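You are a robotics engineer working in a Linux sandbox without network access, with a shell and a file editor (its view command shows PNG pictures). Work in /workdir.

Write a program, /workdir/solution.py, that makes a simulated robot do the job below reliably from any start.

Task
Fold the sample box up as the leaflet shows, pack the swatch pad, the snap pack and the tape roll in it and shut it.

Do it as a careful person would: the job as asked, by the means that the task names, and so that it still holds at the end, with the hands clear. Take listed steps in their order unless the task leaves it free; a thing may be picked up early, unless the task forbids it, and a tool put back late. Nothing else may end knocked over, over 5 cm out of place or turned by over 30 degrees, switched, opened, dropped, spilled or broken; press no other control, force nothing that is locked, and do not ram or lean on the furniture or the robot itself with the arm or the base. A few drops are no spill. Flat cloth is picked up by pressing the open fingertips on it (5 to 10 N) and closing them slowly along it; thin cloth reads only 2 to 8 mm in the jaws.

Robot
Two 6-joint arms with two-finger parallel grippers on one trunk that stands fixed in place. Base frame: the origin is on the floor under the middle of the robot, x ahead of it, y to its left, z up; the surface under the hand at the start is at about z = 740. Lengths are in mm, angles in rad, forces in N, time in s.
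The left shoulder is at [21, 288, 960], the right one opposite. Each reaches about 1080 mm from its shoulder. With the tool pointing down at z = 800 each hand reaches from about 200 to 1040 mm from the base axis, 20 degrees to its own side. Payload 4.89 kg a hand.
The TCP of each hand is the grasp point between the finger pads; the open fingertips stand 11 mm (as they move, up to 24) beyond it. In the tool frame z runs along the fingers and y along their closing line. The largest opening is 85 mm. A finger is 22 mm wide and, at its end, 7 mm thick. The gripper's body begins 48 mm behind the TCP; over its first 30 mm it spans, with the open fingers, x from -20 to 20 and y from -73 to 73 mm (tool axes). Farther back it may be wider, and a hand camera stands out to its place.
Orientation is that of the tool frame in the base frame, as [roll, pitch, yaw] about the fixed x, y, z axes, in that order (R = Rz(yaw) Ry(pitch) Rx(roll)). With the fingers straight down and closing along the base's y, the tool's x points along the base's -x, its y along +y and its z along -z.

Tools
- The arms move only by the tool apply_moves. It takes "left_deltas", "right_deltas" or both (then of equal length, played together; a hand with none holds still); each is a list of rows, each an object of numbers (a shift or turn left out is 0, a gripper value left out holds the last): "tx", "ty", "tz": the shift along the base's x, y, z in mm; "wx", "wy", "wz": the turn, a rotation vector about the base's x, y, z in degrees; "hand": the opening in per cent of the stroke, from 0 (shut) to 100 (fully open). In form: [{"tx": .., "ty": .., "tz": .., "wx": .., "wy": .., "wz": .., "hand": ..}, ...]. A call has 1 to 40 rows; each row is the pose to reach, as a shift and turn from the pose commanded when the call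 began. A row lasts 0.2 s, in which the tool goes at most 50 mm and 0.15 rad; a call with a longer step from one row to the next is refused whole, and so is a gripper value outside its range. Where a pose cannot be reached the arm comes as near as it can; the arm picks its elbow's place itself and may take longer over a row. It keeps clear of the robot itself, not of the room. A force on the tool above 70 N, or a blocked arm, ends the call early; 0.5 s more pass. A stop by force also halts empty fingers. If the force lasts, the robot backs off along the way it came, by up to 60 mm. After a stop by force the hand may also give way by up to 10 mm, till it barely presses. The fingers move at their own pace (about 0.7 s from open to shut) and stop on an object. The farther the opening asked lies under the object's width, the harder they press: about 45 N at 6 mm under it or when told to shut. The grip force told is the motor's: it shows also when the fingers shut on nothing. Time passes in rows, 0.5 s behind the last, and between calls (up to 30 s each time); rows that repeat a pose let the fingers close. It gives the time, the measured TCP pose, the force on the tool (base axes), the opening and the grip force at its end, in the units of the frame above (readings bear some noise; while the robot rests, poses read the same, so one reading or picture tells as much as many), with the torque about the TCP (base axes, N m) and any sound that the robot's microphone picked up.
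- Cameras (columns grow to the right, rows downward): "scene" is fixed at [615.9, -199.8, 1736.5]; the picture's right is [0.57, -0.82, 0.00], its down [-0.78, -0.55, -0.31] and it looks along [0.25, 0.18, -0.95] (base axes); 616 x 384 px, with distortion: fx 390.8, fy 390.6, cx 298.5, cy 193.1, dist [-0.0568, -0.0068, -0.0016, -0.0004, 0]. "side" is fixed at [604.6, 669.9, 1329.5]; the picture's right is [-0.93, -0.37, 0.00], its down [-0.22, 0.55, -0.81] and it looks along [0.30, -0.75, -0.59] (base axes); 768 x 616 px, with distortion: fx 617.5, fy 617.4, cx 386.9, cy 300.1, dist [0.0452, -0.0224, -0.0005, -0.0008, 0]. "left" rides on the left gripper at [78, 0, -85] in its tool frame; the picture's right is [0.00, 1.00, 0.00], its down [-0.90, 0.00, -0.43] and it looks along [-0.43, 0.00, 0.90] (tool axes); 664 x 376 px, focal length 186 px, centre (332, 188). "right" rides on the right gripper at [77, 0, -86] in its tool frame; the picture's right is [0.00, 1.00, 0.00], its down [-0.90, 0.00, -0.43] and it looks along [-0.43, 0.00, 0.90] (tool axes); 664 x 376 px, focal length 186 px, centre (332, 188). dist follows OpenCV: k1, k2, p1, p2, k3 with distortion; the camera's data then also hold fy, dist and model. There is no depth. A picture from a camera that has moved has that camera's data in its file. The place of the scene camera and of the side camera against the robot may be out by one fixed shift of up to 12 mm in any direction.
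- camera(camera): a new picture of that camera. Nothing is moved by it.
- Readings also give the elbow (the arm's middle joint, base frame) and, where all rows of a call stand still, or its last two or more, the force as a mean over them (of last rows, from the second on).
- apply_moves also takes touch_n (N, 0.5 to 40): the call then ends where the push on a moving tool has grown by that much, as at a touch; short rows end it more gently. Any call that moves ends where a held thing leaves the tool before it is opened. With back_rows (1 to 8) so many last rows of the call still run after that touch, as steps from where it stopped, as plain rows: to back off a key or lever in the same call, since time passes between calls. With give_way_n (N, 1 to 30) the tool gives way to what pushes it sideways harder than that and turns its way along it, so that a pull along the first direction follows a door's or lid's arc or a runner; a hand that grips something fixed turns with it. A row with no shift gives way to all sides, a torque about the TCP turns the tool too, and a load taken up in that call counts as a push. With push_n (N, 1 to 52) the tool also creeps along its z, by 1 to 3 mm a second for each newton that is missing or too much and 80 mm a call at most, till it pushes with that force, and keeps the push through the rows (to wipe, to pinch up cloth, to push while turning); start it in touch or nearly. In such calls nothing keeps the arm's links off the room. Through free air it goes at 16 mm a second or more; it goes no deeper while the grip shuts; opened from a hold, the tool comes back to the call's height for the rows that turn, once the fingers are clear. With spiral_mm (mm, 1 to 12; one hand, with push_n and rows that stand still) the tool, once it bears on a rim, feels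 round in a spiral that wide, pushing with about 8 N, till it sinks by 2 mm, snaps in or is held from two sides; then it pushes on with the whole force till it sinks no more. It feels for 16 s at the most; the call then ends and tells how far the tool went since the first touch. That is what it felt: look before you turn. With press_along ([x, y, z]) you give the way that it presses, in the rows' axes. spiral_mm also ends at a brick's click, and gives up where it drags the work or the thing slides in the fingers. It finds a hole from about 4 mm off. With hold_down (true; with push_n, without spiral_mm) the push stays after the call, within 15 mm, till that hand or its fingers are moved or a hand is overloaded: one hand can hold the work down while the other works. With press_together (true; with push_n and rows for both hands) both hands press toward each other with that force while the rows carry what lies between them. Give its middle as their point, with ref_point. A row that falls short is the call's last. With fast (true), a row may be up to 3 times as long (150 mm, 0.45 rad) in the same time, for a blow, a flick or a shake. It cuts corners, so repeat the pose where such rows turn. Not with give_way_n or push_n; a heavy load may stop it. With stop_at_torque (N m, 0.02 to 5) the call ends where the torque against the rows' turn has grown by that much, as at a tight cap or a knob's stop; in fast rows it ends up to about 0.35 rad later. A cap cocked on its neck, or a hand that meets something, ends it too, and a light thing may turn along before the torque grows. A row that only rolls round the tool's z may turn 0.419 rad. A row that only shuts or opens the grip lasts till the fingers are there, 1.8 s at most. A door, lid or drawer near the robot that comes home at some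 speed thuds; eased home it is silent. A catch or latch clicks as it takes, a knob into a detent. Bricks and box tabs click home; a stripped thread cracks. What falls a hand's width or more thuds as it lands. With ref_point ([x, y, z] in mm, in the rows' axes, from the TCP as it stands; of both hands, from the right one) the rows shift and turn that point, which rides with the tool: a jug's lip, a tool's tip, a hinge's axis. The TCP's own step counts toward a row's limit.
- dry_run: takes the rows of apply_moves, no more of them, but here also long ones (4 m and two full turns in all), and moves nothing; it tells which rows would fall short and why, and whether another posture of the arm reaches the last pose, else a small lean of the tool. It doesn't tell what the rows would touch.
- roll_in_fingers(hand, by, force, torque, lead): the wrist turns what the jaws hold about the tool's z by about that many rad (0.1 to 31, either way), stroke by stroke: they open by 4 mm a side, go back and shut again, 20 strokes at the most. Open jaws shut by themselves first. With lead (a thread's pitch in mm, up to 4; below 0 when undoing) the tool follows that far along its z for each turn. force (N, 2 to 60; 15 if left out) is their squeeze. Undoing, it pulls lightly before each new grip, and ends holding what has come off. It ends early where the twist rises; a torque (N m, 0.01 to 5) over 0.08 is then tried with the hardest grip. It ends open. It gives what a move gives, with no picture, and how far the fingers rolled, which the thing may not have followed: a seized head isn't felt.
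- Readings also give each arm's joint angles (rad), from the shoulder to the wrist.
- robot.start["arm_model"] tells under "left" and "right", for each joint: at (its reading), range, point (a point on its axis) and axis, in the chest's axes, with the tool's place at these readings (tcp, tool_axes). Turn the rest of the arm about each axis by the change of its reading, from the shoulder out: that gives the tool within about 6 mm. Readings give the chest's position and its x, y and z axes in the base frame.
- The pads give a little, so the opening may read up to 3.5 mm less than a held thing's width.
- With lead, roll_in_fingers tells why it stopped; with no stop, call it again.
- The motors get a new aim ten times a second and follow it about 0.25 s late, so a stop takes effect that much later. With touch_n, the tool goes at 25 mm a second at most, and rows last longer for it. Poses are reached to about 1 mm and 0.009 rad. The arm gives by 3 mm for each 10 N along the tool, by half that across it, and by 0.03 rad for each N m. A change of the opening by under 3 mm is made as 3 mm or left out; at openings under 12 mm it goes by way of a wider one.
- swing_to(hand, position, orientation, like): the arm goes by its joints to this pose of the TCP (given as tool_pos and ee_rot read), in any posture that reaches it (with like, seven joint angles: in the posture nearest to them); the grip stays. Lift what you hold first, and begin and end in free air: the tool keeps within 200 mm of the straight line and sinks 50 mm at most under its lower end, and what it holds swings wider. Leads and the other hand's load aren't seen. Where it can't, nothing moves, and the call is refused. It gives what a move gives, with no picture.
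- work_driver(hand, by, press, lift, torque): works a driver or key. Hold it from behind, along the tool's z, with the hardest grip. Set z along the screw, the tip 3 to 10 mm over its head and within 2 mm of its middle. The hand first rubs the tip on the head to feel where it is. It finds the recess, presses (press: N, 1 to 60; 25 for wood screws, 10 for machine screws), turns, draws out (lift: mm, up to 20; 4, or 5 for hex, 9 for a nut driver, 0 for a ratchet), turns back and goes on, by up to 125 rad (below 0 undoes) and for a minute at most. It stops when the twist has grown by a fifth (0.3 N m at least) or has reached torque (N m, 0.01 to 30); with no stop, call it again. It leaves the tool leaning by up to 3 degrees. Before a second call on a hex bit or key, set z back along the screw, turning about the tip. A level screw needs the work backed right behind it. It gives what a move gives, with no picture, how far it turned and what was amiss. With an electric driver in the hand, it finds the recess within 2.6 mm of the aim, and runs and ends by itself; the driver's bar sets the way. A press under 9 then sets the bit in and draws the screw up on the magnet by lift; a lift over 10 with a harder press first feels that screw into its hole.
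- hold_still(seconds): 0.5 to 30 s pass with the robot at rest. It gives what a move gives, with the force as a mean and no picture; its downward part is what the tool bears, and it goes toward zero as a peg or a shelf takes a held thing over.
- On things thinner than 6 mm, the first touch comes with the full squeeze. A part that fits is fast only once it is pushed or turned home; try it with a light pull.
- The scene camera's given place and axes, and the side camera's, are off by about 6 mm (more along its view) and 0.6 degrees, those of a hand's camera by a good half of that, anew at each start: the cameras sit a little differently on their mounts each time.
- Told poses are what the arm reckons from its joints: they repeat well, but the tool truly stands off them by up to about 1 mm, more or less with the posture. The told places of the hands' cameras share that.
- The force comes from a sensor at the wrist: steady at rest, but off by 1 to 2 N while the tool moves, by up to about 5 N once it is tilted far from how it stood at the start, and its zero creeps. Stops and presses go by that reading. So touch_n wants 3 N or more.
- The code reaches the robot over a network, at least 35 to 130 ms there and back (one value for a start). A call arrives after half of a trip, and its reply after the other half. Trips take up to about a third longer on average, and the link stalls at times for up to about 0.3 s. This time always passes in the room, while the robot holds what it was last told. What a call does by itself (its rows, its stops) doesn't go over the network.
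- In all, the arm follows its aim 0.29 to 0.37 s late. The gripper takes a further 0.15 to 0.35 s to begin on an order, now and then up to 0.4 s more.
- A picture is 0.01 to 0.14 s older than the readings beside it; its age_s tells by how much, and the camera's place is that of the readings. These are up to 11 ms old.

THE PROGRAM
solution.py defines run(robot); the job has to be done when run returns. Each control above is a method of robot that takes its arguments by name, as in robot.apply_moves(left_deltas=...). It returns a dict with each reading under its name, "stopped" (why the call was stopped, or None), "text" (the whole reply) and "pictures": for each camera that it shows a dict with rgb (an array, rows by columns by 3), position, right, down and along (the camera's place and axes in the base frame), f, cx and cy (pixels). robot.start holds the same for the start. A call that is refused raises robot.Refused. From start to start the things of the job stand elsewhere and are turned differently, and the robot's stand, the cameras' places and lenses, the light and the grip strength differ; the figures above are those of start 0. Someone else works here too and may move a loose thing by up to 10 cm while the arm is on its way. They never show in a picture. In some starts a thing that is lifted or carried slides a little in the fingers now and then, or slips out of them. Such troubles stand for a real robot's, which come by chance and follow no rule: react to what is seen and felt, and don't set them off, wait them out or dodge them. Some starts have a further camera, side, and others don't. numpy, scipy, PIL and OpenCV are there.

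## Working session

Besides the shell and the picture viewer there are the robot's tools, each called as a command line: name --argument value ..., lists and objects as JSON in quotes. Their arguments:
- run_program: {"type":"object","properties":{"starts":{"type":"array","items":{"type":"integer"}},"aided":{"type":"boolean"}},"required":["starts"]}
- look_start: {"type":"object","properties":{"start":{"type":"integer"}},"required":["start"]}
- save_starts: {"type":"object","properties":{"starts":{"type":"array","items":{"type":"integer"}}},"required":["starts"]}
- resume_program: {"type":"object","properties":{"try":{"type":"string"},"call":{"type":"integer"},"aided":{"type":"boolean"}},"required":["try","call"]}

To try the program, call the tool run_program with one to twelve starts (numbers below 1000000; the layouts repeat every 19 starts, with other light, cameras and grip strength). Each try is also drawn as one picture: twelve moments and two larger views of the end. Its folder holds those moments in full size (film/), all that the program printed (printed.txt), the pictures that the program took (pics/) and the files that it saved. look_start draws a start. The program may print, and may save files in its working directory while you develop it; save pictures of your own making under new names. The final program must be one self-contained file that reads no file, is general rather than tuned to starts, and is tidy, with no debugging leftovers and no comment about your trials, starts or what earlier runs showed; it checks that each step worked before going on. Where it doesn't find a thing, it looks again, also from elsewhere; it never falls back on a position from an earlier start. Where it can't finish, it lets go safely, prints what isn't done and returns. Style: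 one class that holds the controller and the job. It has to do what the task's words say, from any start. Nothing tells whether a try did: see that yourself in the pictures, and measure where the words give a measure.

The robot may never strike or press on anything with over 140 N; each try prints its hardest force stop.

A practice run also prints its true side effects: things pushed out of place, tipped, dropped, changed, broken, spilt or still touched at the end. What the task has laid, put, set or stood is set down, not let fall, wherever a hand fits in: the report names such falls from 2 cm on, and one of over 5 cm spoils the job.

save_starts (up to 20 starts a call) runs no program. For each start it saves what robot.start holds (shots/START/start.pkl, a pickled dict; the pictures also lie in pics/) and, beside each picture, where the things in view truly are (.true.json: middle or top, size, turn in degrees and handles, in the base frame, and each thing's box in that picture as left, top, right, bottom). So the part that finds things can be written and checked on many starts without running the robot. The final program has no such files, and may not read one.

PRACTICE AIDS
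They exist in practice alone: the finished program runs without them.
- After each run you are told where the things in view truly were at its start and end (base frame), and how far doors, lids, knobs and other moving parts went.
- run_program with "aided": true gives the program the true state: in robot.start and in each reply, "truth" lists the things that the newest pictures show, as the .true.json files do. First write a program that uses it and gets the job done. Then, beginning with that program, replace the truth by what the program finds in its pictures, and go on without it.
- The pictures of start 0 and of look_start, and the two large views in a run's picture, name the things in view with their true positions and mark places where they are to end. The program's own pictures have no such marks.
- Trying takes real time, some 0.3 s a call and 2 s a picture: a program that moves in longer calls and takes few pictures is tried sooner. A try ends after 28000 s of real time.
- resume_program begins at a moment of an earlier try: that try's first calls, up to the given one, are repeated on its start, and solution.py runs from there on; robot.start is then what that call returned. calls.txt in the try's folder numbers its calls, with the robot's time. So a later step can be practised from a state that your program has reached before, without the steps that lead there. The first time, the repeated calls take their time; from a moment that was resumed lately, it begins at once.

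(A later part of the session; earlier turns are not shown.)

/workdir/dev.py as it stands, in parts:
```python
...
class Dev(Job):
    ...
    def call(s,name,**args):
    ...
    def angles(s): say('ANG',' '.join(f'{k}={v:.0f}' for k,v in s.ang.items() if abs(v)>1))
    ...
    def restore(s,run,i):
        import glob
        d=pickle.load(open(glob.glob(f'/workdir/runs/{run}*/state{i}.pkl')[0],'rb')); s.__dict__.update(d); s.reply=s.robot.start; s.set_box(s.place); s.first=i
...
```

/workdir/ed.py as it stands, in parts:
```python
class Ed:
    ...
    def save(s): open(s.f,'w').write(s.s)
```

```bash
cd /workdir && sed -n 800,1150p solution.py
```

```text
        self.peel(self.front, crease, sx * X, 50, -X, 55)
        self.sweep(self.front, crease, sx * X, 50, 146, -Y, radius=36, dwell=12)
        self.stand_by(self.front)
        self.lift_off(self.back)
        self.locate(self.front, new={('side', sx): 82})

    def fold_ear(self, hand, sx, upto, tilt):
        """Sweeps the ear round, touching it low down so that the side keeps its lean."""
        sy = self.own(hand)[1]
        def at(a):
            radius, lean, height = (np.interp(a, [70, 125], v) for v in ([44, 38], [tilt, 0], [9, 20]))
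            inward = radius * sin(a) - 1.5 * cos(a) - 7 * np.clip(3 * cos(a), -1, 1)
            ahead = radius * cos(a) + 1.5 * sin(a) + 11 * np.clip(3 * sin(a), -1, 1)
            return self.pose(vec(sx * (86.5 - inward), sy * (78.2 + ahead), height), self.own(hand), lean, sx * X)
        self.travel(hand, at(-30), gap=0)
        self.play({hand: [at(a) for a in np.linspace(-30, upto, 16)]}, step=10)
        self.call('hold_still', seconds=10)
        self.play({hand: [at(a) for a in np.linspace(upto, 75, 6)]}, step=15)

    def pin_base(self):
        """Pins the base for the work at the front, unless it is still held."""
        if self.force(self.back)[2] < 20:
            self.stand_by(self.front)
            self.pin(self.back, 0, 55, Y)

    def fold_front_ears(self):
        hand = self.front
        self.pin_base()
        for sx in (1, -1):
            self.fold_ear(hand, sx, 150, 16)
            def at(x):
                return self.pose(vec(sx * x, -40, 35), -Y)
            self.travel(hand, at(132))
            self.play({hand: [at(96.7), at(96.7), at(96.7), at(122)]}, step=10)
            self.stand_by(hand)
            self.locate(hand, new={('ear', sx, -1): 86})

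    def bend_inner_wall(self):
        hand = self.front
        self.pin_base()
        self.peel(hand, vec(0, -134, 0), -Y, 52.5, -Y, 68, press=0.7)
        self.sweep(hand, vec(0, -134, 0), -Y, 52.5, 125, -Y, radius=28)
        self.stand_by(hand)
        self.locate(hand, new={'wall top': 54})

    def raise_front(self):
        hand = self.front
        self.pin_base()
        self.peel(hand, vec(0, -81.5, 0), -Y, 52.6, -Y, 72, clear=35)
        self.stand_by(hand)
        self.locate(hand, new={'front wall': 34})

    def roll_front(self):
        """One finger stands the front wall up while the other rolls the inner wall over the ears."""
        hand = self.front
        def at(y, z, lean, gap):
            return self.pose(vec(0, y + gap / 2 * cos(lean), z + gap / 2 * sin(lean)), -X, lean, -Y, gap)
        self.pin_base()
        self.travel(hand, at(-190, 20, 50, 85), gap=85, height=110)
        self.play({hand: at(-135, 13, 50, 85)}, step=10)
        self.play({hand: [at(y, z, 50, 85) for y, z in ((-116, 17), (-101, 32), (-90, 37), (-83, 38))]}, step=6)
        for z, lean, gap in ((38, 50, 70), (38, 50, 55), (38, 50, 40), (38, 15, 40), (38, 15, 32), (38, 0, 32)):
            self.play({hand: at(-83, z, lean, gap)}, gaps={hand: gap}, step=3, turn=0.07)
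        for _ in range(5):
            self.play({hand: at(-83, 7, 0, 32)}, gaps={hand: 32}, step=3)
            self.play({hand: at(-82, 7, 0, 10)}, gaps={hand: 0}, step=2.5, rest=4)
            self.call('hold_still', seconds=4)
            if self.now[hand + '_finger_gap'] < 12:
                break
        self.play({}, gaps={hand: 30})
        self.play({hand: at(-83, 66, 0, 10)}, step=15)
        self.play({}, gaps={hand: 0})
        self.play({hand: at(-83, 45, 0, 10)}, step=2, touch_n=5)
        self.press(hand, 30)
        self.lift_off(hand)
        if self.clicks < 2:
            raise RuntimeError('the tabs have not clicked home')
        self.lift_off(self.back)
        self.stand_by(hand)
        self.locate(hand, new=dict.fromkeys([*self.folds, 'inner wall'], 89.5))

    def fold_back_ears(self):
        self.stand_by(self.back)
        self.pin_wall()
        self.locate(self.back, leeway=12)
        for sx in (1, -1):
            self.fold_ear(self.back, sx, 155, 5)
            self.stand_by(self.back)
            self.locate(self.back, new={('ear', sx, 1): 96})
        self.lift_off(self.front)

    def fold_wing(self, sx):
        self.stand_by(self.back, 400)
        self.pin(self.front, -sx * 45, 205, -sx * X)
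        crease = vec(sx * 82, 224, 0)
        self.peel(self.back, crease, sx * X, 40, -X, 55)
        self.sweep(self.back, crease, sx * X, 40, 160, Y, radius=28, dwell=10)
        self.stand_by(self.back, 400)
        self.lift_off(self.front)
        self.locate(self.back, new={('wing', sx): 90})

    def fold_flap(self):
        self.stand_by(self.back, 400)
        self.pin(self.front, 0, 205, -Y)
        crease = vec(0, 285.7, 0)
        self.peel(self.back, crease, Y, 41.8, Y, 55)
        self.sweep(self.back, crease, Y, 41.8, 110, Y, radius=30)
        self.stand_by(self.back, 400)
        self.lift_off(self.front)
        self.locate(self.back, new={'flap': 55})

    def raise_back(self):
        """Takes the lid by a wing and swings it up about the back wall's crease."""
        hand = self.back
        def at(a, away=0):
            tip = vec(-82, 81.5, 1.5) + Rot.from_rotvec(X * np.radians(a)).apply(vec(0, 118 + away * sin(54), 16 + away * cos(54)))
            return self.pose(tip, -Y, 54 - a, Y)
        self.stand_by(self.front)
        self.stand_by(hand, 300)
        self.pin_wall()
        self.locate(hand, leeway=12)
        self.travel(hand, at(0), gap=30)
        self.play({}, gaps={hand: 0}, rest=2)
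        if not 1 < self.now[hand + '_finger_gap'] < 6:
            raise RuntimeError('the wing is not between the fingers')
        self.play({hand: [at(a) for a in np.linspace(0, 90, 19)]}, step=15)
        self.call('hold_still', seconds=10)
        self.play({hand: [at(a) for a in np.linspace(90, 45, 10)]}, step=15)
        self.play({}, gaps={hand: 30}, rest=2)
        self.play({hand: at(45, 90)}, step=20)
        self.lift_off(self.front)
        self.stand_by(hand, 400)
        self.stand_by(self.front)
        self.locate(self.front, new={'back wall': 41})

    # Packing

    def inside(self, point):
        return 'inner wall' in self.folds and bool(np.abs(self.local(point)[:2]).max() < 80)

    def slide(self, hand, name, shift):
        """Slides a thing under a fingertip, leaning as reach and room demand; the box is held if the thing lies in it."""
        spot, angle = self.things[name]
        home, inside = self.home(hand, spot), self.inside(spot)
        def at(share, h):
            tip = self.local(spot) + shift * share + 7 * (sin(lean) * Z - cos(lean) * toward * (lean > 0)) + Z * h
            return self.pose(tip, camera, lean, toward)
        stances = [(0, home, home)] + [(lean, toward, side * np.cross(toward, Z))
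                                       for lean in range(4, 53, 4) for toward in (home, X, Y) for side in (1, -1)]
        if inside:
            hand, stances = self.back, [(lean, Y, Y) for lean in (8, 16, 24)]
            self.stand_by(hand, 400)
            self.pin_wall()
        self.lift_off(hand, max(5, 70 - self.tip(hand)[2]))
        self.play({}, gaps={hand: 0})
        for shift, (lean, toward, camera) in itertools.product((shift, shift / 2), stances):
            path = [at(0, 45), at(0, 45 * inside), at(1, 45 * inside)]
            if all(self.room_at(hand, pose) > 0 for pose in path) and self.approachable(hand, path):
                break
        else:
            raise RuntimeError('the %s is out of reach' % name)
        self.travel(hand, at(0, 45), height=60)
        self.feel(hand, at(0, -10), step=3)
        depth = self.aim[hand][0][2] - at(0, 0)[0][2] - 2.5
        self.play({hand: [at(0, depth), at(0, depth), at(1, depth), at(1, depth), at(1, 50)]}, step=8)
        self.things[name] = (spot + self.axes @ shift, angle)
        if inside:
            self.stand_by(hand, 400)
            self.lift_off(self.front)

    def way_to_grip(self, hand, spot, grips):
        """The shortest slide over the table after which one of these grips has room and reach to spare."""
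        box, home = box_spheres(self.place, self.folds), self.axes @ self.home(hand, spot)
        def passage(shift):
            return clearance(np.c_[np.linspace(spot, spot + shift, 10), np.full(10, 45.0)], box)
        for shift in (way * vec(cos(a), sin(a), 0) for way in (30, 50, 75, 100, 140, 200) for a in range(0, 360, 30)):
            if self.depth(spot + shift) > 45 and passage(shift) > min(0, passage(0) - 1):
                if any(all(self.room_at(hand, (p + shift + spare, r)) > 12 for spare in (60 * Z - 22 * home, 0)) for p, r in grips):
                    return self.axes.T @ shift * min(1, 100 / np.linalg.norm(shift))
        return self.axes.T @ home * 70

    def take(self, hand, name):
        """Grips the thing by its long sides, after sliding it if it lies too far off, too close to the box or on its edge."""
        length, width, slot = THINGS[name]
        misses = 0
        for again in range(8):
            hand = self.find(name) if again else hand
            spot, angle = self.things[name]
            home, (x, y, _), inside = self.home(hand, spot), self.local(spot), self.inside(spot)
            opening, height = (width + 14, 8) if inside else (width + 22, 5)
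            turns = angle + np.arange(0, 360, 180 if length > width else 30)
            cameras = sorted((self.axes.T @ vec(cos(a), sin(a), 0) for a in turns), key=lambda camera: -camera @ home)
            grips = [self.pose(vec(x, y, height), camera, gap=width) for camera in cameras]
            self.play({}, gaps={hand: opening})
            grip = next(((p, r) for p, r in grips if self.approachable(hand, [(p + 30 * Z * inside, r)])), None)
            if grip and misses < 2:
                self.travel(hand, (grip[0] + 55 * Z, grip[1]), height=60)
                if self.play({hand: grip}, step=5, touch_n=8):
                    self.play({}, gaps={hand: width - 6}, rest=2)
                    if width - 4.5 < self.now[hand + '_finger_gap'] < width + 5:
                        self.carrier = hand
                        return True
                    self.play({}, gaps={hand: opening})
                misses += 1
                continue
            if inside:
                shift = vec(slot[0] - x, slot[1] - y, 0)
            elif grip:
                across = self.axes.T @ vec(-sin(angle), cos(angle), 0)
                shift = 30 * across * np.sign(across @ vec(x, y, 0))
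            else:
                shift = self.way_to_grip(hand, spot, grips)
            self.slide(hand, name, shift)
            misses = 0
        return False

    def carry(self, name, spot, cameras, height):
        """Brings what is held above a spot, turning it as little as the given directions of the camera allow."""
        hand = self.carrier
        poses = [self.pose(vec(*spot, height), camera, gap=THINGS[name][1]) for camera in cameras]
        self.travel_to_any(hand, sorted(poses, key=lambda pose: (pose[1] * self.aim[hand][1].inv()).magnitude()), height=height)
        self.things[name] = (self.origin + self.axes @ vec(*spot, 19), 0)

    def release(self):
        """Lowers what is carried till it touches, and lets go of it."""
        hand = self.carrier
        self.feel(hand, self.shifted(hand, Z * (2 - self.tip(hand)[2])), step=4)
        self.carrier = None
        self.play({}, gaps={hand: self.now[hand + '_finger_gap'] + 10}, rest=2)
        self.play({hand: self.shifted(hand, 70 * Z)}, step=15)

    def pack(self, name):
        slot, hand = THINGS[name][2], self.find(name)
        for _ in range(3):
            if not self.take(hand, name):
                break
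            self.carry(name, (slot[0], 25), (Y, -Y), 68)
            self.locate(self.carrier)
            self.carry(name, slot, (Y, -Y), 68)
            self.release()
            hand = self.find(name)
            if np.linalg.norm(self.local(self.things[name][0])[:2] - slot) < 12:
                break
        if not self.inside(self.things[name][0]):
            raise RuntimeError('it does not come to lie in the box')

    def shut(self):
        back, front = self.back, self.front
        def upper(y, z, lean, gap):
            return self.pose(vec(0, y + gap / 2 * cos(lean), z - gap / 2 * sin(lean)), -X, lean, Y, gap)
        def behind(a):
            radius = np.interp(a, [40, 90], [185, 125])
            return upper(84.5 + radius * cos(a), radius * sin(a) - 6, np.interp(a, [65, 90], [73, 66]), 0)
        def astride(opening, radius=52):
            y, z = 81.5 - radius * cos(opening) + 1.5 * sin(opening), 52.6 + radius * sin(opening) + 1.5 * cos(opening)
            gap = np.hypot(83 - y, z - 30)
            self.play({back: upper(y, z, np.degrees(np.arctan2(z - 30, 83 - y)), gap)}, gaps={back: gap}, step=5, turn=0.06)
        def corner(y, z):
            return self.pose(vec(0, y - 11 * cos(15), z - 11 * sin(15)), -Y, 15, -Y)
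        self.stand_by(front)
        self.stand_by(back, 400)
        self.locate(front)
        self.pin_wall()
        self.travel(back, upper(330, 85, 73, 0), gap=0)
        self.play({back: [behind(a) for a in np.linspace(29, 90, 12)]}, step=15)
        for opening in (60, 48, 36):
            astride(opening)
        self.lift_off(front, 25)
        self.play({front: [self.shifted(front, -40 * Y), corner(-112, 80)]}, step=15)
        for extra in (0, 2, 4):
            astride(21)
            self.play({front: [corner(-112, 115), corner(-88, 100)]}, step=10)
            self.play({front: [corner(-61.5 - 33 * cos(a), 107.5 - 33 * sin(a)) for a in (30, 50, 70, 88)]}, step=5)
            self.play({front: corner(-66 + extra, 62)}, step=4)
            astride(12)
            astride(6)
            self.play({front: [corner(-90, 64), corner(-90, 115), corner(-35, 115)]}, step=10)
            if self.play({front: corner(-40, 59.5)}, step=4, touch_n=15) or self.tip(front)[2] < 66:
                break
            self.play({front: corner(-35, 125)})
        else:
            raise RuntimeError('the flap does not go in')
        self.play({back: self.shifted(back, vec(0, 60, 60))})
        self.stand_by(front)
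        self.stand_by(back, 400)
        shut = {'back wall': 88, 'lid': 92, 'flap': 88, ('wing', 1): 90, ('wing', -1): 90}
        view = self.locate(front, new=shut)
        lid = max(range(92, 50, -3), key=lambda a: agreement(view, self.place, {**self.folds, **shut, 'lid': a}) + 20 * a)
        if lid < 89:
            raise RuntimeError('the lid stands ajar')

    # The job

    def let_go(self):
        """Sets down what is carried and lifts both hands off the work."""
        for hand in HANDS:
            try:
                if hand == self.carrier:
                    self.release()
                elif 1.5 < self.now[hand + '_finger_gap'] < 25:
                    self.play({}, gaps={hand: 32}, rest=2)
                self.lift_off(hand, max(5, 130 - self.tip(hand)[2]))
            except (RuntimeError, self.robot.Refused) as reason:
                print('The %s hand cannot be lifted: %s.' % (hand, reason))

    def recover(self):
        """Finds the box again after a failed step, and brings it back to its berth while its lid lies flat."""
        if 'back wall' in self.folds:
            self.survey()
            self.stand_by(self.front)
            self.locate(self.front)
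        else:
            self.make_room()
            self.square_up()

    def steps(self):
        return [('set the blank right', self.set_up),
                ('fold up the near side', self.fold_side, -1),
                ('fold up the far side', self.fold_side, 1),
                ('fold in the front ears', self.fold_front_ears),
                ('bend the inner wall', self.bend_inner_wall),
                ('raise the front wall', self.raise_front),
                ('roll in the inner wall', self.roll_front),
                ('fold in the back ears', self.fold_back_ears),
                ('fold the far wing', self.fold_wing, 1),
                ('fold the near wing', self.fold_wing, -1),
                ('fold the flap', self.fold_flap),
                ('raise the back wall', self.raise_back),
                *[('pack the ' + name, self.pack, name) for name in THINGS],
                ('shut the lid', self.shut)]

    def run(self):
        steps, failures = self.steps(), 0
        while steps and failures < 5:
            title, step, *args = steps[0]
            try:
                if failures and step != self.set_up:
                    self.recover()
                step(*args)
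                steps, failures = steps[1:], 0
            except (RuntimeError, self.robot.Refused) as reason:
                print('Could not %s: %s.' % (title, reason))
                failures += 1
                self.let_go()
        print('Not done: %s.' % ', '.join(step[0] for step in steps) if steps else 'The box is folded, packed and shut.')


def run(robot):
    Job(robot).run()
```

```bash
cd /workdir && cat dev.py full_dev.py; cat L FL; ls runs | tail -25; ls runs/070_start19001 runs/070_start19001/pics; cat runs/070_start19001/printed.txt
```

```text
import numpy as np, pickle
from core import *
np.set_printoptions(precision=1, suppress=True, linewidth=200)
SH={'sample box '+k:v for k,v in {'left side':'Ls','right side':'Rs','left front ear':'Lfe','right front ear':'Rfe','front wall':'FW','wall top':'WT','inner wall':'IW','left back ear':'Lbe','right back ear':'Rbe','back wall':'BW','lid':'Lid','left lid wing':'Lw','right lid wing':'Rw','lid flap':'Flap'}.items()}
PIV={'Ls':(-86.5,0),'Rs':(86.5,0),'FW':(0,-81.5),'BW':(0,81.5)}
def say(*a): open('log.txt','a').write(' '.join(map(str,a))+'\n')
class Stop(Exception): pass
class Dev(Job):
    def __init__(s, robot, shot=0):
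        class P:
            start={**pickle.load(open(f'/workdir/shots/{shot}/start.pkl','rb')),'pictures':{'scene':0},**{k:v for k,v in robot.start.items() if k!='pictures' or 'scene' in v}}
            def __getattr__(p,k): return getattr(robot,k)
        super().__init__(P()); s.reply=robot.start; s.n=0; s.last={}; s.ang={}; s.quiet=False
    def truth(s): return {SH.get(t['name'],t['name']):t for t in s.reply.get('truth',[])}
    def true_pose(s):
        T=s.truth(); b=T['sample box']; A=[(0,0)]; B=[b['centre'][:2]]
        pv=dict(PIV)
        if 'BW' in T and abs(T['BW']['now'])<2:
            pv['Lid']=(0,132.6)
            if 'Lid' in T and abs(T['Lid']['now'])<2: pv.update(Flap=(0,285.7),Lw=(-82,209.3),Rw=(82,209.3))
        if 'FW' in T and abs(T['FW']['now'])<2: pv['WT']=(0,-132.6)
        for k,v in pv.items():
            if k in T: A.append(v); B.append(T[k]['pivot'][:2])
        A=np.array(A)@[1,1j]; B=np.array(B)@[1,1j]
        q=np.sum((B-B.mean())*np.conj(A-A.mean()))+3000*np.exp(1j*np.radians(b['yaw'])); q/=abs(q); o=B.mean()-q*A.mean()
        return o.real,o.imag,np.degrees(np.angle(q))
    def frame(s): s.set_box(vec(*s.true_pose()))
    def call(s,name,**args):
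        o=s.reply=super().call(name,**args); s.n+=1
        t=f'{s.n:3d} '+(name[:4]+args.get('camera','') if name!='apply_moves' else '')
        if hasattr(s,'axes'):
            for h in HANDS:
                if h+'_deltas' in args or np.linalg.norm(o.get(h+'_wrist_force',0))>4:
                    t+=f" {h[0] if h+'_deltas' not in args else h[0].upper()}{s.tip(h).round(1) if getattr(s,'fine',0) else s.tip(h).round().astype(int)}F{s.force(h).round().astype(int)}"+(f"g{o[h+'_finger_gap']:.0f}"+(f"/{o[h+'_grip_force']:.0f}N" if o[h+'_grip_force']>3 else '') if o[h+'_finger_gap']>1 else '')
            T=s.truth()
            if 'sample box' in T:
                x,y,a=s.true_pose(); e=s.axes.T@(vec(x,y,TABLE)-s.origin); da=(a-np.degrees(np.arctan2(-s.axes[0,1],s.axes[1,1]))+180)%360-180
                if max(abs(e[0]),abs(e[1]),abs(da)*2)>1.5: t+=f' box({e[0]:.0f},{e[1]:.0f},{da:.1f})'
                if T['sample box']['tilt']: t+=f" tilt{T['sample box']['tilt']}"
            for k,x in T.items():
                if 'now' in x:
                    s.ang[k]=x['now']
                    if abs(x['now']-s.last.get(k,0))>1.5: t+=f" {k}={x['now']:.0f}"; s.last[k]=x['now']
        if getattr(s,'least',99)<15: t+=f' clear={s.least:.0f}'
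        if o['stopped']: t+=' STOP '+('touch' if 'as much as was asked' in o['stopped'] else o['stopped'])
        for k in o:
            if k.startswith(('left_','right_','chest','text','stopped','time_s','truth','pictures','taken')) or 'allow a turn' in k: continue
            t+=f' [{k}: {o[k]}]'
        open('full.txt','a').write(' '.join(t.split()).replace('[ ','[')+'\n')
        if not s.quiet or '[' in t.split('F[')[-1].replace('[heard: click, click]','') or ' STOP s' in t and 'left the tool' not in t: say(' '.join(t.split()).replace('[ ','['))
        return o
    def pic(s,c): return s.call('camera',camera=c)['pictures'][c]
    def angles(s): say('ANG',' '.join(f'{k}={v:.0f}' for k,v in s.ang.items() if abs(v)>1))
    def view(s,c):
        v=super().view(c); s.k=getattr(s,'k',0)+1
        s.tp=vec(*s.true_pose()) if 'sample box' in s.truth() else None
        pickle.dump(dict(cam=c,pic=v.picture,sph=np.vstack([s.body(h,s.joints(h)) for h in HANDS]),mount=s.mounts[c],place=s.place,folds=dict(s.folds),true=s.tp,ang=dict(s.ang),truth=s.truth()),open(f'view{s.k:02d}.pkl','wb'))
        return v
    def fit(s,views,place,*a,**k):
        r=super().fit(views,place,*a,**k)
        e=None if s.tp is None else (r[0]-s.tp+[0,0,180])%[1e9,1e9,360] if 0 else r[0]-s.tp
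        if e is not None: e[2]=(e[2]+180)%360-180
        if r[3]<0.62 or (e is not None and np.abs(e*(1,1,3)).max()>(3.3 if views[0].size[0]==376 else 20)): say(f'{s.n} fit v{s.k} err',e if e is not None else r[0],f'share {r[3]:.2f}',r[2] if 'mount' in k else np.round(list(r[1].values())).astype(int))
        return r
    def find(s,name):
        k=getattr(s,'k',0); h=super().find(name); t=s.truth().get(name); f=s.things[name]
        if s.k-k>2: open('log.txt','a').write(f'(looks {name} v{k+1}-{s.k}) ')
        if t and (np.abs(f[0][:2]-t['centre'][:2]).max()>(3.5 if s.folds else 7) or name!='tape roll' and abs((f[1]-t['yaw']+90)%180-90)>4): say(f'{s.n} v{s.k}',name,'at',t['centre'],'err',f[0][:2]-t['centre'][:2],round((f[1]-t['yaw']+90)%180-90))
        return h
    first=0
    KEEP=('mounts','folds','things','place','edge','clicks')
    def restore(s,run,i):
        import glob
        d=pickle.load(open(glob.glob(f'/workdir/runs/{run}*/state{i}.pkl')[0],'rb')); s.__dict__.update(d); s.reply=s.robot.start; s.set_box(s.place); s.first=i
    def steps(s):
        def wrap(i,title,f,a):
            def g():
                pickle.dump({k:getattr(s,k,None) for k in s.KEEP+('n',)},open(f'state{i}.pkl','wb')); n0=s.n; b=dict(s.ang); f0=dict(s.folds)
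                try: f(*a)
                except Exception as e:
                    import traceback
                    say('!! step',i,'from',n0,'at',s.n,repr(e),[(x.name,x.lineno) for x in traceback.extract_tb(e.__traceback__)[1:]]); s.angles(); s.fails=getattr(s,'fails',0)+1
                    if s.fails>getattr(s,'allow',0): raise Stop()
                    raise
                open('log.txt','a').write(f'#{i}@{n0} '+','.join(f'{k}{v:.0f}' for k,v in s.ang.items() if abs(v-b.get(k,v if s.first==i else 0))>2.5 and not (i==6 and abs(v-89.5)<1.5))+''.join(f'~{v:.0f}' for k,v in s.folds.items() if k not in f0)+' ')
            return g
        L=[(t,wrap(i,t,f,a)) for i,(t,f,*a) in enumerate(super().steps())]
        s.set_up=L[0][1]
        return L[getattr(s,'first',0):getattr(s,'upto',99)]
    def peel(s,*a,**k):
        n=s.n; super().peel(*a,**k)
        if s.n-n>25: open("log.txt","a").write(f"(peels {round((s.n-n-1)/16)}) ")
    def slide(s,hand,name,shift):
        super().slide(hand,name,shift); open('log.txt','a').write(f'(slide {name} {s.n}) ')
    def carry(s,name,spot,c,h):
        if h<50: open('log.txt','a').write(f'(park {name} {s.n} {s.things[name][0][:2].round()}->{(s.origin+s.axes@vec(*spot,0))[:2].round()}) ')
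        super().carry(name,spot,c,h)
    def drag(s,g):
        open('log.txt','a').write('d'); super().drag(g)
    def run(s):
        try: super().run()
        except Stop: pass
        s.call('hold_still',seconds=20); s.call('camera',camera='scene'); say('end',s.n,s.now['time_s'])
        s.angles()
import sys; sys.path.insert(0,'/workdir')
from dev import *
def run(robot):
    d=Dev(robot); d.quiet=True; d.allow=3; d.run()
#!/bin/bash
# L [n newest runs]
for r in $(ls -d /workdir/runs/* | sort | tail -${1:-1}); do echo "=== $(basename $r)"; cat $r/log.txt; grep -A12 Traceback $r/printed.txt | tail -4 | cut -c1-200; done
#!/bin/bash
# FL from to [run]
r=$(ls -dt /workdir/runs/*${3}* | head -1); sed 's/ [lr]\[[^]]*\]F\[[^]]*\]//' $r/full.txt | sed -n "$1,$2p" | cut -c1-170
066_start26
066_start27
066_start28
066_start29
066_start31
067_start30
067_start32
067_start33
067_start34
067_start35
067_start45
068_start100014
068_start234573
068_start380009
068_start570031
068_start760057
068_start907771
069_start18
070_start133003
070_start19001
070_start285004
070_start475005
070_start57002
070_start665006
070_start855010
runs/070_start19001:
calls.txt
film
film.png
pics
printed.txt
solution.py

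runs/070_start19001/pics:
000_left.json
000_left.png
000_right.json
000_right.png
000_scene.json
000_scene.png
000_side.json
000_side.png
005_scene.json
005_scene.png
021_scene.json
021_scene.png
029_left.json
029_left.png
033_left.json
033_left.png
036_left.json
036_left.png
040_left.json
040_left.png
046_right.json
046_right.png
049_right.json
049_right.png
053_right.json
053_right.png
057_right.json
057_right.png
060_right.json
060_right.png
064_right.json
064_right.png
080_scene.json
080_scene.png
086_right.json
086_right.png
089_right.json
089_right.png
099_right.json
099_right.png
130_right.json
130_right.png
141_right.json
141_right.png
188_right.json
188_right.png
198_right.json
198_right.png
213_right.json
213_right.png
228_right.json
228_right.png
255_right.json
255_right.png
277_right.json
277_right.png
305_scene.json
305_scene.png
308_right.json
308_right.png
311_right.json
311_right.png
319_right.json
319_right.png
338_scene.json
338_scene.png
341_right.json
341_right.png
344_right.json
344_right.png
357_scene.json
357_scene.png
362_right.json
362_right.png
365_right.json
365_right.png
373_right.json
373_right.png
414_scene.json
414_scene.png
417_right.json
417_right.png
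422_scene.json
422_scene.png
425_right.json
425_right.png
Could not roll in the inner wall: the tabs have not clicked home.
Could not roll in the inner wall: a move ended early.
Could not roll in the inner wall: the tabs have not clicked home.
Could not roll in the inner wall: the box does not look as it should.
Could not roll in the inner wall: the box does not look as it should.
Not done: roll in the inner wall, fold in the back ears, fold the far wing, fold the near wing, fold the flap, raise the back wall, pack the swatch pad, pack the snap pack, pack the tape roll, shut the lid.
```

```bash
cd /workdir && sed -n 190,306p runs/070_start19001/calls.txt | cut -c1-110 | awk 'NR%1==0' | tail -45; python -c "
from PIL import Image
import numpy as np
r='runs/070_start19001/pics/'
ims=[Image.open(r+n+'_right.png').convert('RGB').crop((200,60,464,290)).resize((528,460),Image.LANCZOS) for n in ('213','228','255','277','308','319')]
W=Image.new('RGB',(528*3,920))
for i,im in enumerate(ims): W.paste(im,((i%3)*528,(i//3)*460))
W.save('v/a.png')
"
```

```text
262 543.5 s camera
263 547.3 s apply_moves
264 548.4 s hold_still
265 548.5 s camera
266 550.3 s apply_moves
267 551.3 s hold_still
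268 551.4 s camera
269 553.4 s apply_moves
270 557.3 s apply_moves
271 560.6 s apply_moves
272 562.5 s apply_moves
273 564.1 s apply_moves
274 565.8 s apply_moves
275 567.0 s hold_still
276 567.1 s camera
277 570.7 s apply_moves
278 574.5 s apply_moves
279 576.4 s apply_moves
280 579.8 s apply_moves
281 581.3 s apply_moves
282 582.7 s apply_moves
283 584.0 s apply_moves
284 587.3 s apply_moves
285 588.4 s apply_moves
286 590.0 s apply_moves
287 592.5 s apply_moves
288 593.7 s apply_moves
289 595.3 s apply_moves
290 596.4 s apply_moves
291 600.3 s apply_moves
292 603.3 s apply_moves
293 604.4 s hold_still
294 604.5 s camera
295 608.4 s apply_moves
296 609.5 s hold_still
297 609.6 s camera
298 613.3 s apply_moves
299 614.4 s hold_still
300 614.5 s camera
301 618.3 s apply_moves
302 621.3 s apply_moves
303 624.6 s apply_moves
304 627.3 s apply_moves
305 628.6 s apply_moves
306 631.1 s apply_moves
```

View /workdir/v/a.png

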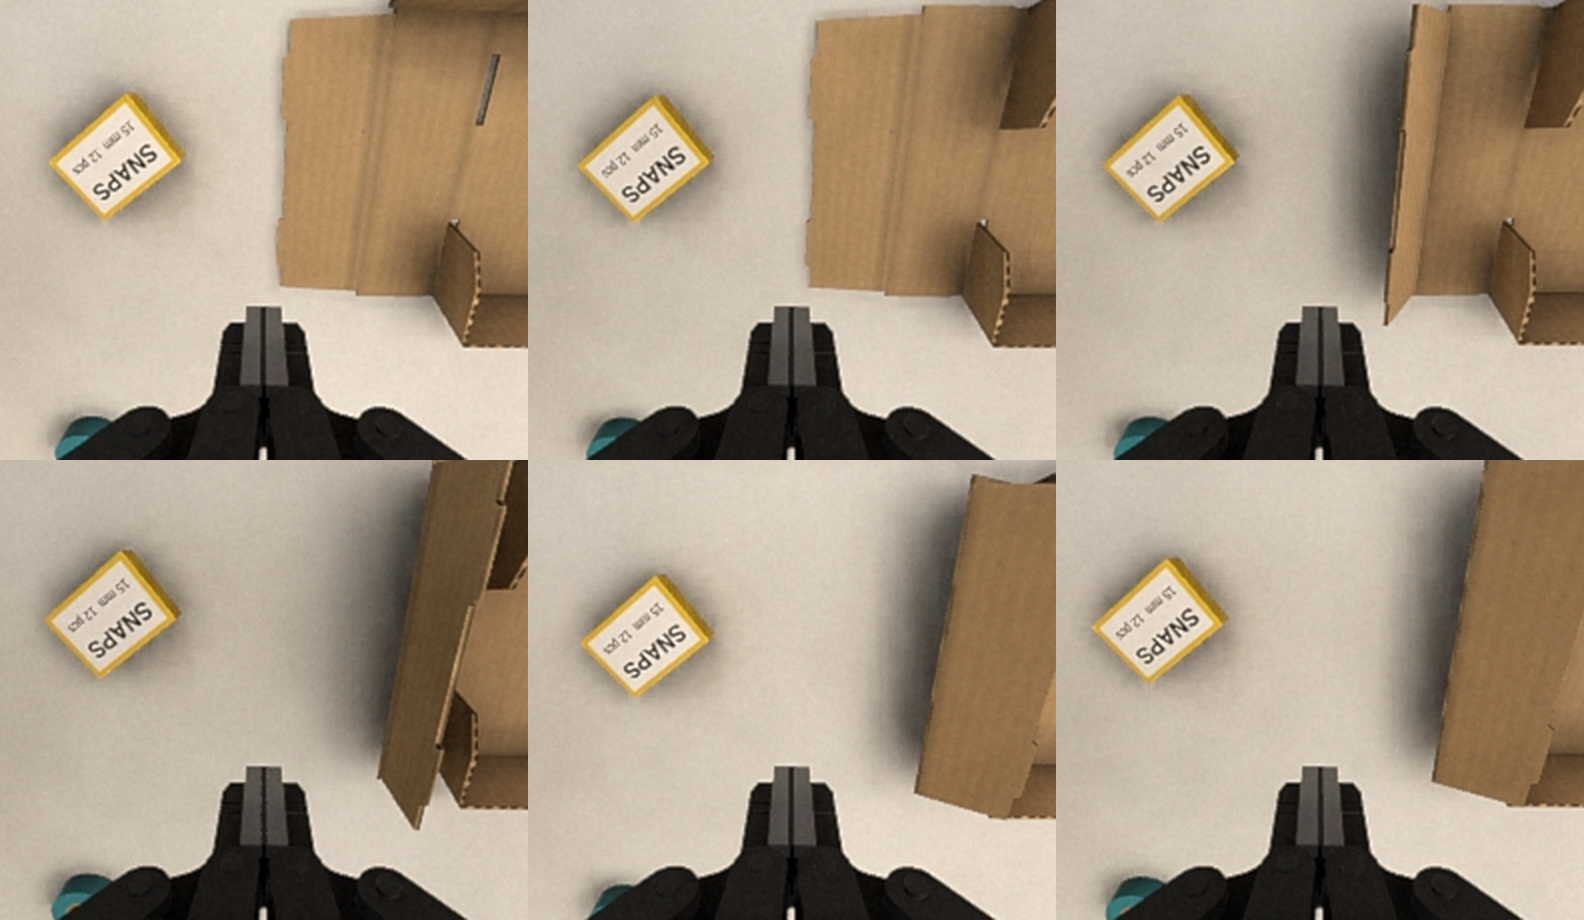

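```bash
cd /workdir
cat > solution.py <<'E'
import sys; sys.path.insert(0,'/workdir')
from dev import *
def run(robot):
    d=Dev(robot); d.quiet=True; d.allow=0; d.upto=7; d.run()
E
```

```text
(no output)
```

run_program --starts '[19001]' --aided true

```text
start 19001: the program ran to its end; ended at 556 s after 262 calls; force stops 0; side effects: none; picture: runs/071_start19001/film.png
truly, at the start (base frame, mm): sample box middle [782.0, -64.0, 741.0], turned 14.0 degrees; swatch pad middle [881.0, 343.0, 749.0], turned 95.0 degrees; sample box inside top [781.0, -62.0, 743.0], turned 14.0 degrees; snap pack middle [677.0, -364.0, 749.0], turned -51.0 degrees; tape roll middle [927.0, -413.0, 750.0], turned -93.0 degrees; sample box left front ear middle [700.0, -196.0, 741.0], turned to -0.0 degrees (shut 90.0, open 0.0); sample box left lid wing middle [631.0, 117.0, 741.0], turned to 0.0 degrees (shut 90.0, open 0.0); sample box left back ear middle [647.0, 12.0, 741.0], turned to 0.0 degrees (shut 90.0, open 0.0); sample box inner wall middle [822.0, -224.0, 741.0], turned to -0.0 degrees (shut 90.0, open 0.0); sample box left side middle [673.0, -92.0, 741.0], turned to 0.0 degrees (shut 90.0, open 0.0); sample box lid flap middle [706.0, 233.0, 741.0], turned to 0.0 degrees (shut 90.0, open 0.0); sample box lid middle [730.0, 139.0, 741.0], turned to 0.0 degrees (shut 90.0, open 0.0); sample box wall top middle [815.0, -196.0, 741.0], turned to -0.0 degrees (shut 90.0, open 0.0); sample box front wall middle [808.0, -168.0, 741.0], turned to -0.0 degrees (shut 90.0, open 0.0); sample box back wall middle [755.0, 40.0, 741.0], turned to -0.0 degrees (shut 90.0, open 0.0); sample box right lid wing middle [828.0, 167.0, 741.0], turned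 to 0.0 degrees (shut 90.0, open 0.0)
truly, at the end (base frame, mm): sample box middle [671.0, -76.0, 742.0], turned 3.0 degrees; swatch pad middle [881.0, 343.0, 749.0], turned 95.0 degrees; sample box inside top [671.0, -74.0, 743.0], turned 3.0 degrees; snap pack middle [677.0, -364.0, 749.0], turned -51.0 degrees; tape roll middle [927.0, -413.0, 750.0], turned -93.0 degrees; sample box back wall middle [666.0, 32.0, 742.0], turned to -0.0 degrees (shut 90.0, open 0.0); sample box left back ear middle [579.0, 27.0, 767.0], turned to -0.6 degrees (shut 90.0, open 0.0); sample box right back ear middle [753.0, 35.0, 767.0], turned to -0.5 degrees (shut 90.0, open 0.0); sample box left side middle [584.0, -79.0, 767.0], turned to 89.2 degrees (shut 90.0, open 0.0); sample box right side middle [758.0, -72.0, 767.0], turned to 89.2 degrees (shut 90.0, open 0.0); sample box wall top middle [675.0, -154.0, 793.0], turned to 89.8 degrees (shut 90.0, open 0.0); sample box inner wall middle [674.0, -150.0, 767.0], turned to 89.4 degrees (shut 90.0, open 0.0); sample box front wall middle [675.0, -157.0, 767.0], turned to 89.4 degrees (shut 90.0, open 0.0); sample box left front ear middle [617.0, -156.0, 767.0], turned to 89.6 degrees (shut 90.0, open 0.0); sample box right front ear middle [732.0, -151.0, 767.0], turned to 89.6 degrees (shut 90.0, open 0.0); sample box lid middle [662.0, 133.0, 741.0], turned to -0.0 degrees (shut 90.0, open 0.0)
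truly, parts that move: sample box left front ear turns from 90 (shut) to 0 (open) degrees: -0 at the start, -9.3 to 144.9 on the way, 89.6 at the end; sample box left lid wing turns from 90 (shut) to 0 (open) degrees: 0 at the start, 0 to 0.1 on the way, 0.1 at the end; sample box left back ear turns from 90 (shut) to 0 (open) degrees: 0 at the start, -9.3 to 0 on the way, -0.6 at the end; sample box inner wall turns from 90 (shut) to 0 (open) degrees: -0 at the start, -0 to 108.5 on the way, 89.4 at the end; sample box left side turns from 90 (shut) to 0 (open) degrees: 0 at the start, 0 to 139.1 on the way, 89.2 at the end; sample box lid flap turns from 90 (shut) to 0 (open) degrees: 0 at the start, 0 to 0 on the way, 0 at the end; sample box lid turns from 90 (shut) to 0 (open) degrees: 0 at the start, 0 to 0 on the way, -0 at the end; sample box wall top turns from 90 (shut) to 0 (open) degrees: -0 at the start, -0 to 104.6 on the way, 89.8 at the end
The box is folded, packed and shut.
```

```bash
cd /workdir && ./L 1; grep -n camera runs/070_start19001/calls.txt | tr '\n' ';' | cut -c1-1500; echo; ./FL 225 262 071; head -3 runs/070_start19001/calls.txt
```

```text
=== 071_start19001
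dd#0@0  #1@70 Ls83~85 (peels 2) #2@104 Rs82~84 #3@155 Lfe86,Rfe85~86~86 #4@190 IW4,WT54~61 #5@215 FW35~34 #6@236 ~90 end 262 555.7
ANG Lfe=90 IW=89 Ls=89 WT=90 FW=89 Rs=89 Rfe=90
4:4 6.2 s camera;16:16 38.1 s camera;22:22 53.4 s camera;25:25 58.3 s camera;28:28 63.2 s camera;31:31 68.1 s camera;35:35 76.9 s camera;38:38 81.8 s camera;41:41 86.7 s camera;44:44 91.5 s camera;47:47 95.5 s camera;50:50 98.7 s camera;62:62 123.9 s camera;67:67 132.0 s camera;70:70 134.9 s camera;78:78 150.4 s camera;104:104 211.1 s camera;113:113 225.4 s camera;155:155 309.4 s camera;164:164 324.1 s camera;177:177 363.6 s camera;190:190 402.1 s camera;215:215 448.5 s camera;236:236 485.4 s camera;262:262 543.5 s camera;265:265 548.5 s camera;268:268 551.4 s camera;276:276 567.1 s camera;294:294 604.5 s camera;297:297 609.6 s camera;300:300 614.5 s camera;312:312 641.4 s camera;317:317 649.7 s camera;320:320 652.9 s camera;328:328 668.3 s camera;366:366 766.9 s camera;369:369 771.8 s camera;374:374 780.1 s camera;377:377 785.3 s camera;

225 R[0 -144 10]F[0 -12 0]
226 R[0 -143 11]F[0 -12 0] IW=5 WT=78 FW=14
227 R[0 -143 12]F[0 -13 0]
228 R[0 -142 14]F[0 -12 0] WT=75 FW=16
229 R[0 -142 15]F[1 -10 -1]
230 R[0 -142 15]F[1 -10 0] WT=73 FW=18
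231 R[0 -108 47]F[1 -3 2] WT=55 FW=73
232 R[0 -179 51]F[0 0 0] FW=35
233 R[0 -180 74]F[0 0 1]
234 R[25 -200 129]F[0 0 0]
235 hold
236 cameright
237 R[0 -162 126]F[0 3 0]g85
238 R[0 -162 51]F[0 3 0]g85
239 R[-1 -108 44]F[0 1 0]g85 WT=78 FW=52
240 R[0 -56 69]F[-2 -2 -2]g85 WT=53 FW=88 Lfe=93 Rfe=94
241 R[0 -61 64]F[-1 0 -1]g71
242 R[0 -65 59]F[-1 0 0]g55 WT=51 FW=90 Lfe=96 Rfe=97
243 R[0 -70 54]F[-1 1 3]g40 WT=56 Rfe=99
244 R[0 -64 45]F[-3 -2 9]g42/4N WT=76 IW=22 Lfe=99 Rfe=101 Rs=88 Ls=88
245 R[0 -68 44]F[-2 -1 7]g32 WT=79 IW=25
246 R[0 -68 44]F[-2 -1 3]g32 WT=83 IW=22 Rfe=98 Rs=90 Ls=90 STOP stopped in row 1 (right hand): the held thing left the tool; the commanded pose is now the measured one
247 R[0 -67 40]F[0 -5 5]g33 WT=93 IW=25 Lfe=93 Rfe=93
248 R[1 -67 11]F[1 -5 9]g33/5N IW=51 WT=98
249 R[1 -79 9]F[0 -8 8]g9/32N IW=108 WT=72 Rfe=90 Lfe=90
250 hold r[1 -79 9]F[0 -8 5]g9/32N IW=107 WT=74
251 R[1 -80 10]F[0 1 0]g30 IW=103 WT=76
252 R[0 -77 66]F[0 0 0]g30
253 R[0 -77 66]F[0 0 0]
254 R[0 -77 55]F[-1 0 2] WT=81 IW=98 STOP touch [heard: click, click]
255 R[0 -76 54]F[-6 0 28] WT=90 IW=90
256 R[0 -78 110]F[0 0 -1]
257 L[-4 42 61]F[0 1 -2]
258 R[25 -200 130]F[0 0 0]
259 hold
260 cameright
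261 hold
262 camescene
1 2.6 s apply_moves
2 5.0 s apply_moves
3 6.1 s hold_still
```

```bash
cd /workdir && cat > solution.py <<'E'
import sys; sys.path.insert(0,'/workdir')
from dev import *
def run(robot):
    d=Dev(robot); d.restore('071',6); d.quiet=True; d.allow=0; d.upto=7
    d.call('hold_still',seconds=0.5); d.angles(); d.run()
E
sed -n 230,262p runs/070_start19001/calls.txt | tr '\n' ';'
```

```text
230 473.6 s apply_moves;231 477.6 s apply_moves;232 479.7 s apply_moves;233 480.7 s apply_moves;234 484.2 s apply_moves;235 485.3 s hold_still;236 485.4 s camera;237 489.2 s apply_moves;238 493.0 s apply_moves;239 494.9 s apply_moves;240 498.2 s apply_moves;241 499.8 s apply_moves;242 501.8 s apply_moves;243 503.7 s apply_moves;244 506.3 s apply_moves;245 508.4 s apply_moves;246 510.6 s apply_moves;247 513.7 s apply_moves;248 514.7 s apply_moves;249 517.2 s apply_moves;250 521.8 s hold_still;251 524.9 s apply_moves;252 526.4 s apply_moves;253 528.0 s apply_moves;254 529.6 s apply_moves;255 531.1 s apply_moves;256 532.3 s apply_moves;257 533.6 s apply_moves;258 535.5 s apply_moves;259 539.3 s apply_moves;260 542.3 s apply_moves;261 543.4 s hold_still;262 543.5 s camera;
```

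resume_program --try "070_start19001" --call 236 --aided true

```text
start 19001: the program ran to its end; ended at 553 s after 23 calls; force stops 0; side effects: trim box is still touched; picture: runs/072_start19001/film.png
truly, at the start (base frame, mm): sample box middle [782.0, -64.0, 741.0], turned 14.0 degrees; swatch pad middle [881.0, 343.0, 749.0], turned 95.0 degrees; sample box inside top [781.0, -62.0, 743.0], turned 14.0 degrees; snap pack middle [677.0, -364.0, 749.0], turned -51.0 degrees; tape roll middle [927.0, -413.0, 750.0], turned -93.0 degrees; sample box left front ear middle [700.0, -196.0, 741.0], turned to -0.0 degrees (shut 90.0, open 0.0); sample box left lid wing middle [631.0, 117.0, 741.0], turned to 0.0 degrees (shut 90.0, open 0.0); sample box left back ear middle [647.0, 12.0, 741.0], turned to 0.0 degrees (shut 90.0, open 0.0); sample box inner wall middle [822.0, -224.0, 741.0], turned to -0.0 degrees (shut 90.0, open 0.0); sample box left side middle [673.0, -92.0, 741.0], turned to 0.0 degrees (shut 90.0, open 0.0); sample box lid flap middle [706.0, 233.0, 741.0], turned to 0.0 degrees (shut 90.0, open 0.0); sample box lid middle [730.0, 139.0, 741.0], turned to 0.0 degrees (shut 90.0, open 0.0); sample box wall top middle [815.0, -196.0, 741.0], turned to -0.0 degrees (shut 90.0, open 0.0); sample box front wall middle [808.0, -168.0, 741.0], turned to -0.0 degrees (shut 90.0, open 0.0); sample box back wall middle [755.0, 40.0, 741.0], turned to -0.0 degrees (shut 90.0, open 0.0); sample box right lid wing middle [828.0, 167.0, 741.0], turned to 0.0 degrees (shut 90.0, open 0.0)
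truly, at the end (base frame, mm): sample box middle [674.0, -76.0, 741.0], turned 2.0 degrees; swatch pad middle [881.0, 343.0, 749.0], turned 95.0 degrees; sample box inside top [674.0, -75.0, 743.0], turned 2.0 degrees; snap pack middle [677.0, -364.0, 749.0], turned -51.0 degrees; tape roll middle [927.0, -413.0, 750.0], turned -93.0 degrees; sample box back wall middle [669.0, 31.0, 741.0], turned to 0.0 degrees (shut 90.0, open 0.0); sample box inner wall middle [678.0, -174.0, 796.0], turned to 66.8 degrees (shut 90.0, open 0.0); sample box right back ear middle [759.0, 34.0, 767.0], turned to -0.6 degrees (shut 90.0, open 0.0); sample box left back ear middle [579.0, 27.0, 767.0], turned to -0.6 degrees (shut 90.0, open 0.0); sample box wall top middle [679.0, -196.0, 780.0], turned to 39.4 degrees (shut 90.0, open 0.0); sample box right side middle [763.0, -73.0, 767.0], turned to 82.6 degrees (shut 90.0, open 0.0); sample box left side middle [584.0, -80.0, 767.0], turned to 82.5 degrees (shut 90.0, open 0.0); sample box front wall middle [678.0, -177.0, 759.0], turned to 42.9 degrees (shut 90.0, open 0.0); sample box left front ear middle [616.0, -160.0, 771.0], turned to 84.7 degrees (shut 90.0, open 0.0); sample box right front ear middle [738.0, -155.0, 771.0], turned to 84.5 degrees (shut 90.0, open 0.0); sample box lid middle [665.0, 133.0, 741.0], turned to -0.0 degrees (shut 90.0, open 0.0)
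truly, parts that move: sample box left front ear turns from 90 (shut) to 0 (open) degrees: -0 at the start, -8 to 143.2 on the way, 84.7 at the end; sample box left lid wing turns from 90 (shut) to 0 (open) degrees: 0 at the start, 0 to 0.1 on the way, 0.1 at the end; sample box left back ear turns from 90 (shut) to 0 (open) degrees: 0 at the start, -8 to 0 on the way, -0.6 at the end; sample box inner wall turns from 90 (shut) to 0 (open) degrees: -0 at the start, -0 to 117 on the way, 66.8 at the end; sample box left side turns from 90 (shut) to 0 (open) degrees: 0 at the start, 0 to 138.4 on the way, 82.5 at the end; sample box lid flap turns from 90 (shut) to 0 (open) degrees: 0 at the start, 0 to 0 on the way, 0 at the end; sample box lid turns from 90 (shut) to 0 (open) degrees: 0 at the start, 0 to 0 on the way, -0 at the end; sample box wall top turns from 90 (shut) to 0 (open) degrees: -0 at the start, -0 to 108.7 on the way, 39.4 at the end
```

```bash
cd /workdir && ./L 1; cat runs/072*/full.txt | cut -c1-190
```

```text
=== 072_start19001
ANG Rs=82 Ls=82 IW=1 WT=57 Rfe=84 Lfe=85 FW=34
!! step 6 from 237 at 257 RuntimeError('the tabs have not clicked home') [('roll_front', 876)]
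ANG Rs=83 Ls=82 IW=67 WT=39 Rfe=84 Lfe=85 FW=43
end 259 553.2
ANG Rs=83 Ls=82 IW=67 WT=39 Rfe=84 Lfe=85 FW=43
237 hold l[1 43 9]F[0 6 36] Rs=82 Ls=82 WT=57 Rfe=84 Lfe=85 FW=34
238 l[1 43 9]F[0 5 35] R[0 -163 127]F[0 3 0]g85
239 l[1 43 9]F[0 5 36] R[0 -163 52]F[0 3 0]g85
240 l[1 43 9]F[0 5 35] R[0 -108 46]F[-1 1 0]g85 WT=81 IW=4 FW=51
241 l[1 43 9]F[0 5 35] R[0 -57 70]F[-1 -2 -2]g85 box(1,-2,0.1) IW=1 WT=55 FW=88 Lfe=94 Rfe=94
242 l[1 43 9]F[0 5 35] R[0 -61 65]F[0 0 -1]g71 box(1,-2,0.3) WT=53
243 l[1 43 9]F[0 6 35] R[0 -71 59]F[0 -9 0]g64/33N WT=65 FW=75 Lfe=86 Rfe=86
244 l[1 43 9]F[0 6 36] R[0 -78 56]F[0 -9 0]g62/33N IW=3 WT=75 FW=65 Lfe=85 Rfe=84
245 l[1 43 9]F[-1 6 36] R[0 -66 44]F[0 -5 0]g56/33N IW=12 WT=93 FW=75 Lfe=99 Rfe=98 Rs=90 Ls=90
246 l[1 43 9]F[-1 6 36] R[0 -67 43]F[2 3 -1]g56/32N Rfe=97
247 l[1 43 9]F[-1 5 36] R[0 -67 38]F[3 0 0]g47/38N tilt1 IW=114 WT=7 FW=83 Lfe=89 Rfe=89 Rs=87 Ls=87
248 l[1 43 9]F[0 5 35] R[1 -69 10]F[-1 -1 2]g32/3N box(1,-2,0.1) IW=98 FW=89 WT=54 Lfe=90 Rfe=90 STOP stopped in row 11 (right hand): the held thing left the tool; the commanded pose is now 
249 l[1 43 9]F[0 5 35] R[1 -68 10]F[1 -5 5]g32/4N box(1,-2,0.1)
250 l[1 43 9]F[0 5 35] R[1 -80 9]F[2 -8 4]g9/23N box(1,-2,0.1) IW=117 WT=63
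251 hold l[1 43 9]F[0 5 35] r[1 -80 9]F[2 -8 3]g9/23N
252 l[1 43 9]F[0 5 35] R[1 -80 10]F[0 1 2]g30 IW=103
253 l[1 43 9]F[0 5 35] R[0 -78 67]F[0 0 0]g30 box(1,-2,0.1) IW=67 WT=40 FW=51 Lfe=85 Rfe=84 Rs=83 Ls=82
254 l[1 43 9]F[0 5 35] R[0 -78 67]F[0 0 0] box(1,-2,0.1) IW=69 FW=43
255 l[1 43 9]F[0 5 35] R[0 -77 62]F[-1 1 2] box(1,-2,0.1) IW=73 WT=43 STOP touch
256 l[1 43 9]F[2 4 34] R[0 -77 54]F[-6 2 23] box(1,-2,0.1) IW=80 Lfe=89 Rfe=88 Rs=90 Ls=90
257 l[1 43 9]F[0 4 35] R[0 -77 112]F[0 0 0] box(1,-2,-0.0) IW=67 WT=39 Rs=83 Ls=82 Lfe=85 Rfe=84
258 hold l[1 42 9]F[0 4 35] box(1,-2,-0.0)
259 camescene box(1,-2,-0.0)
```

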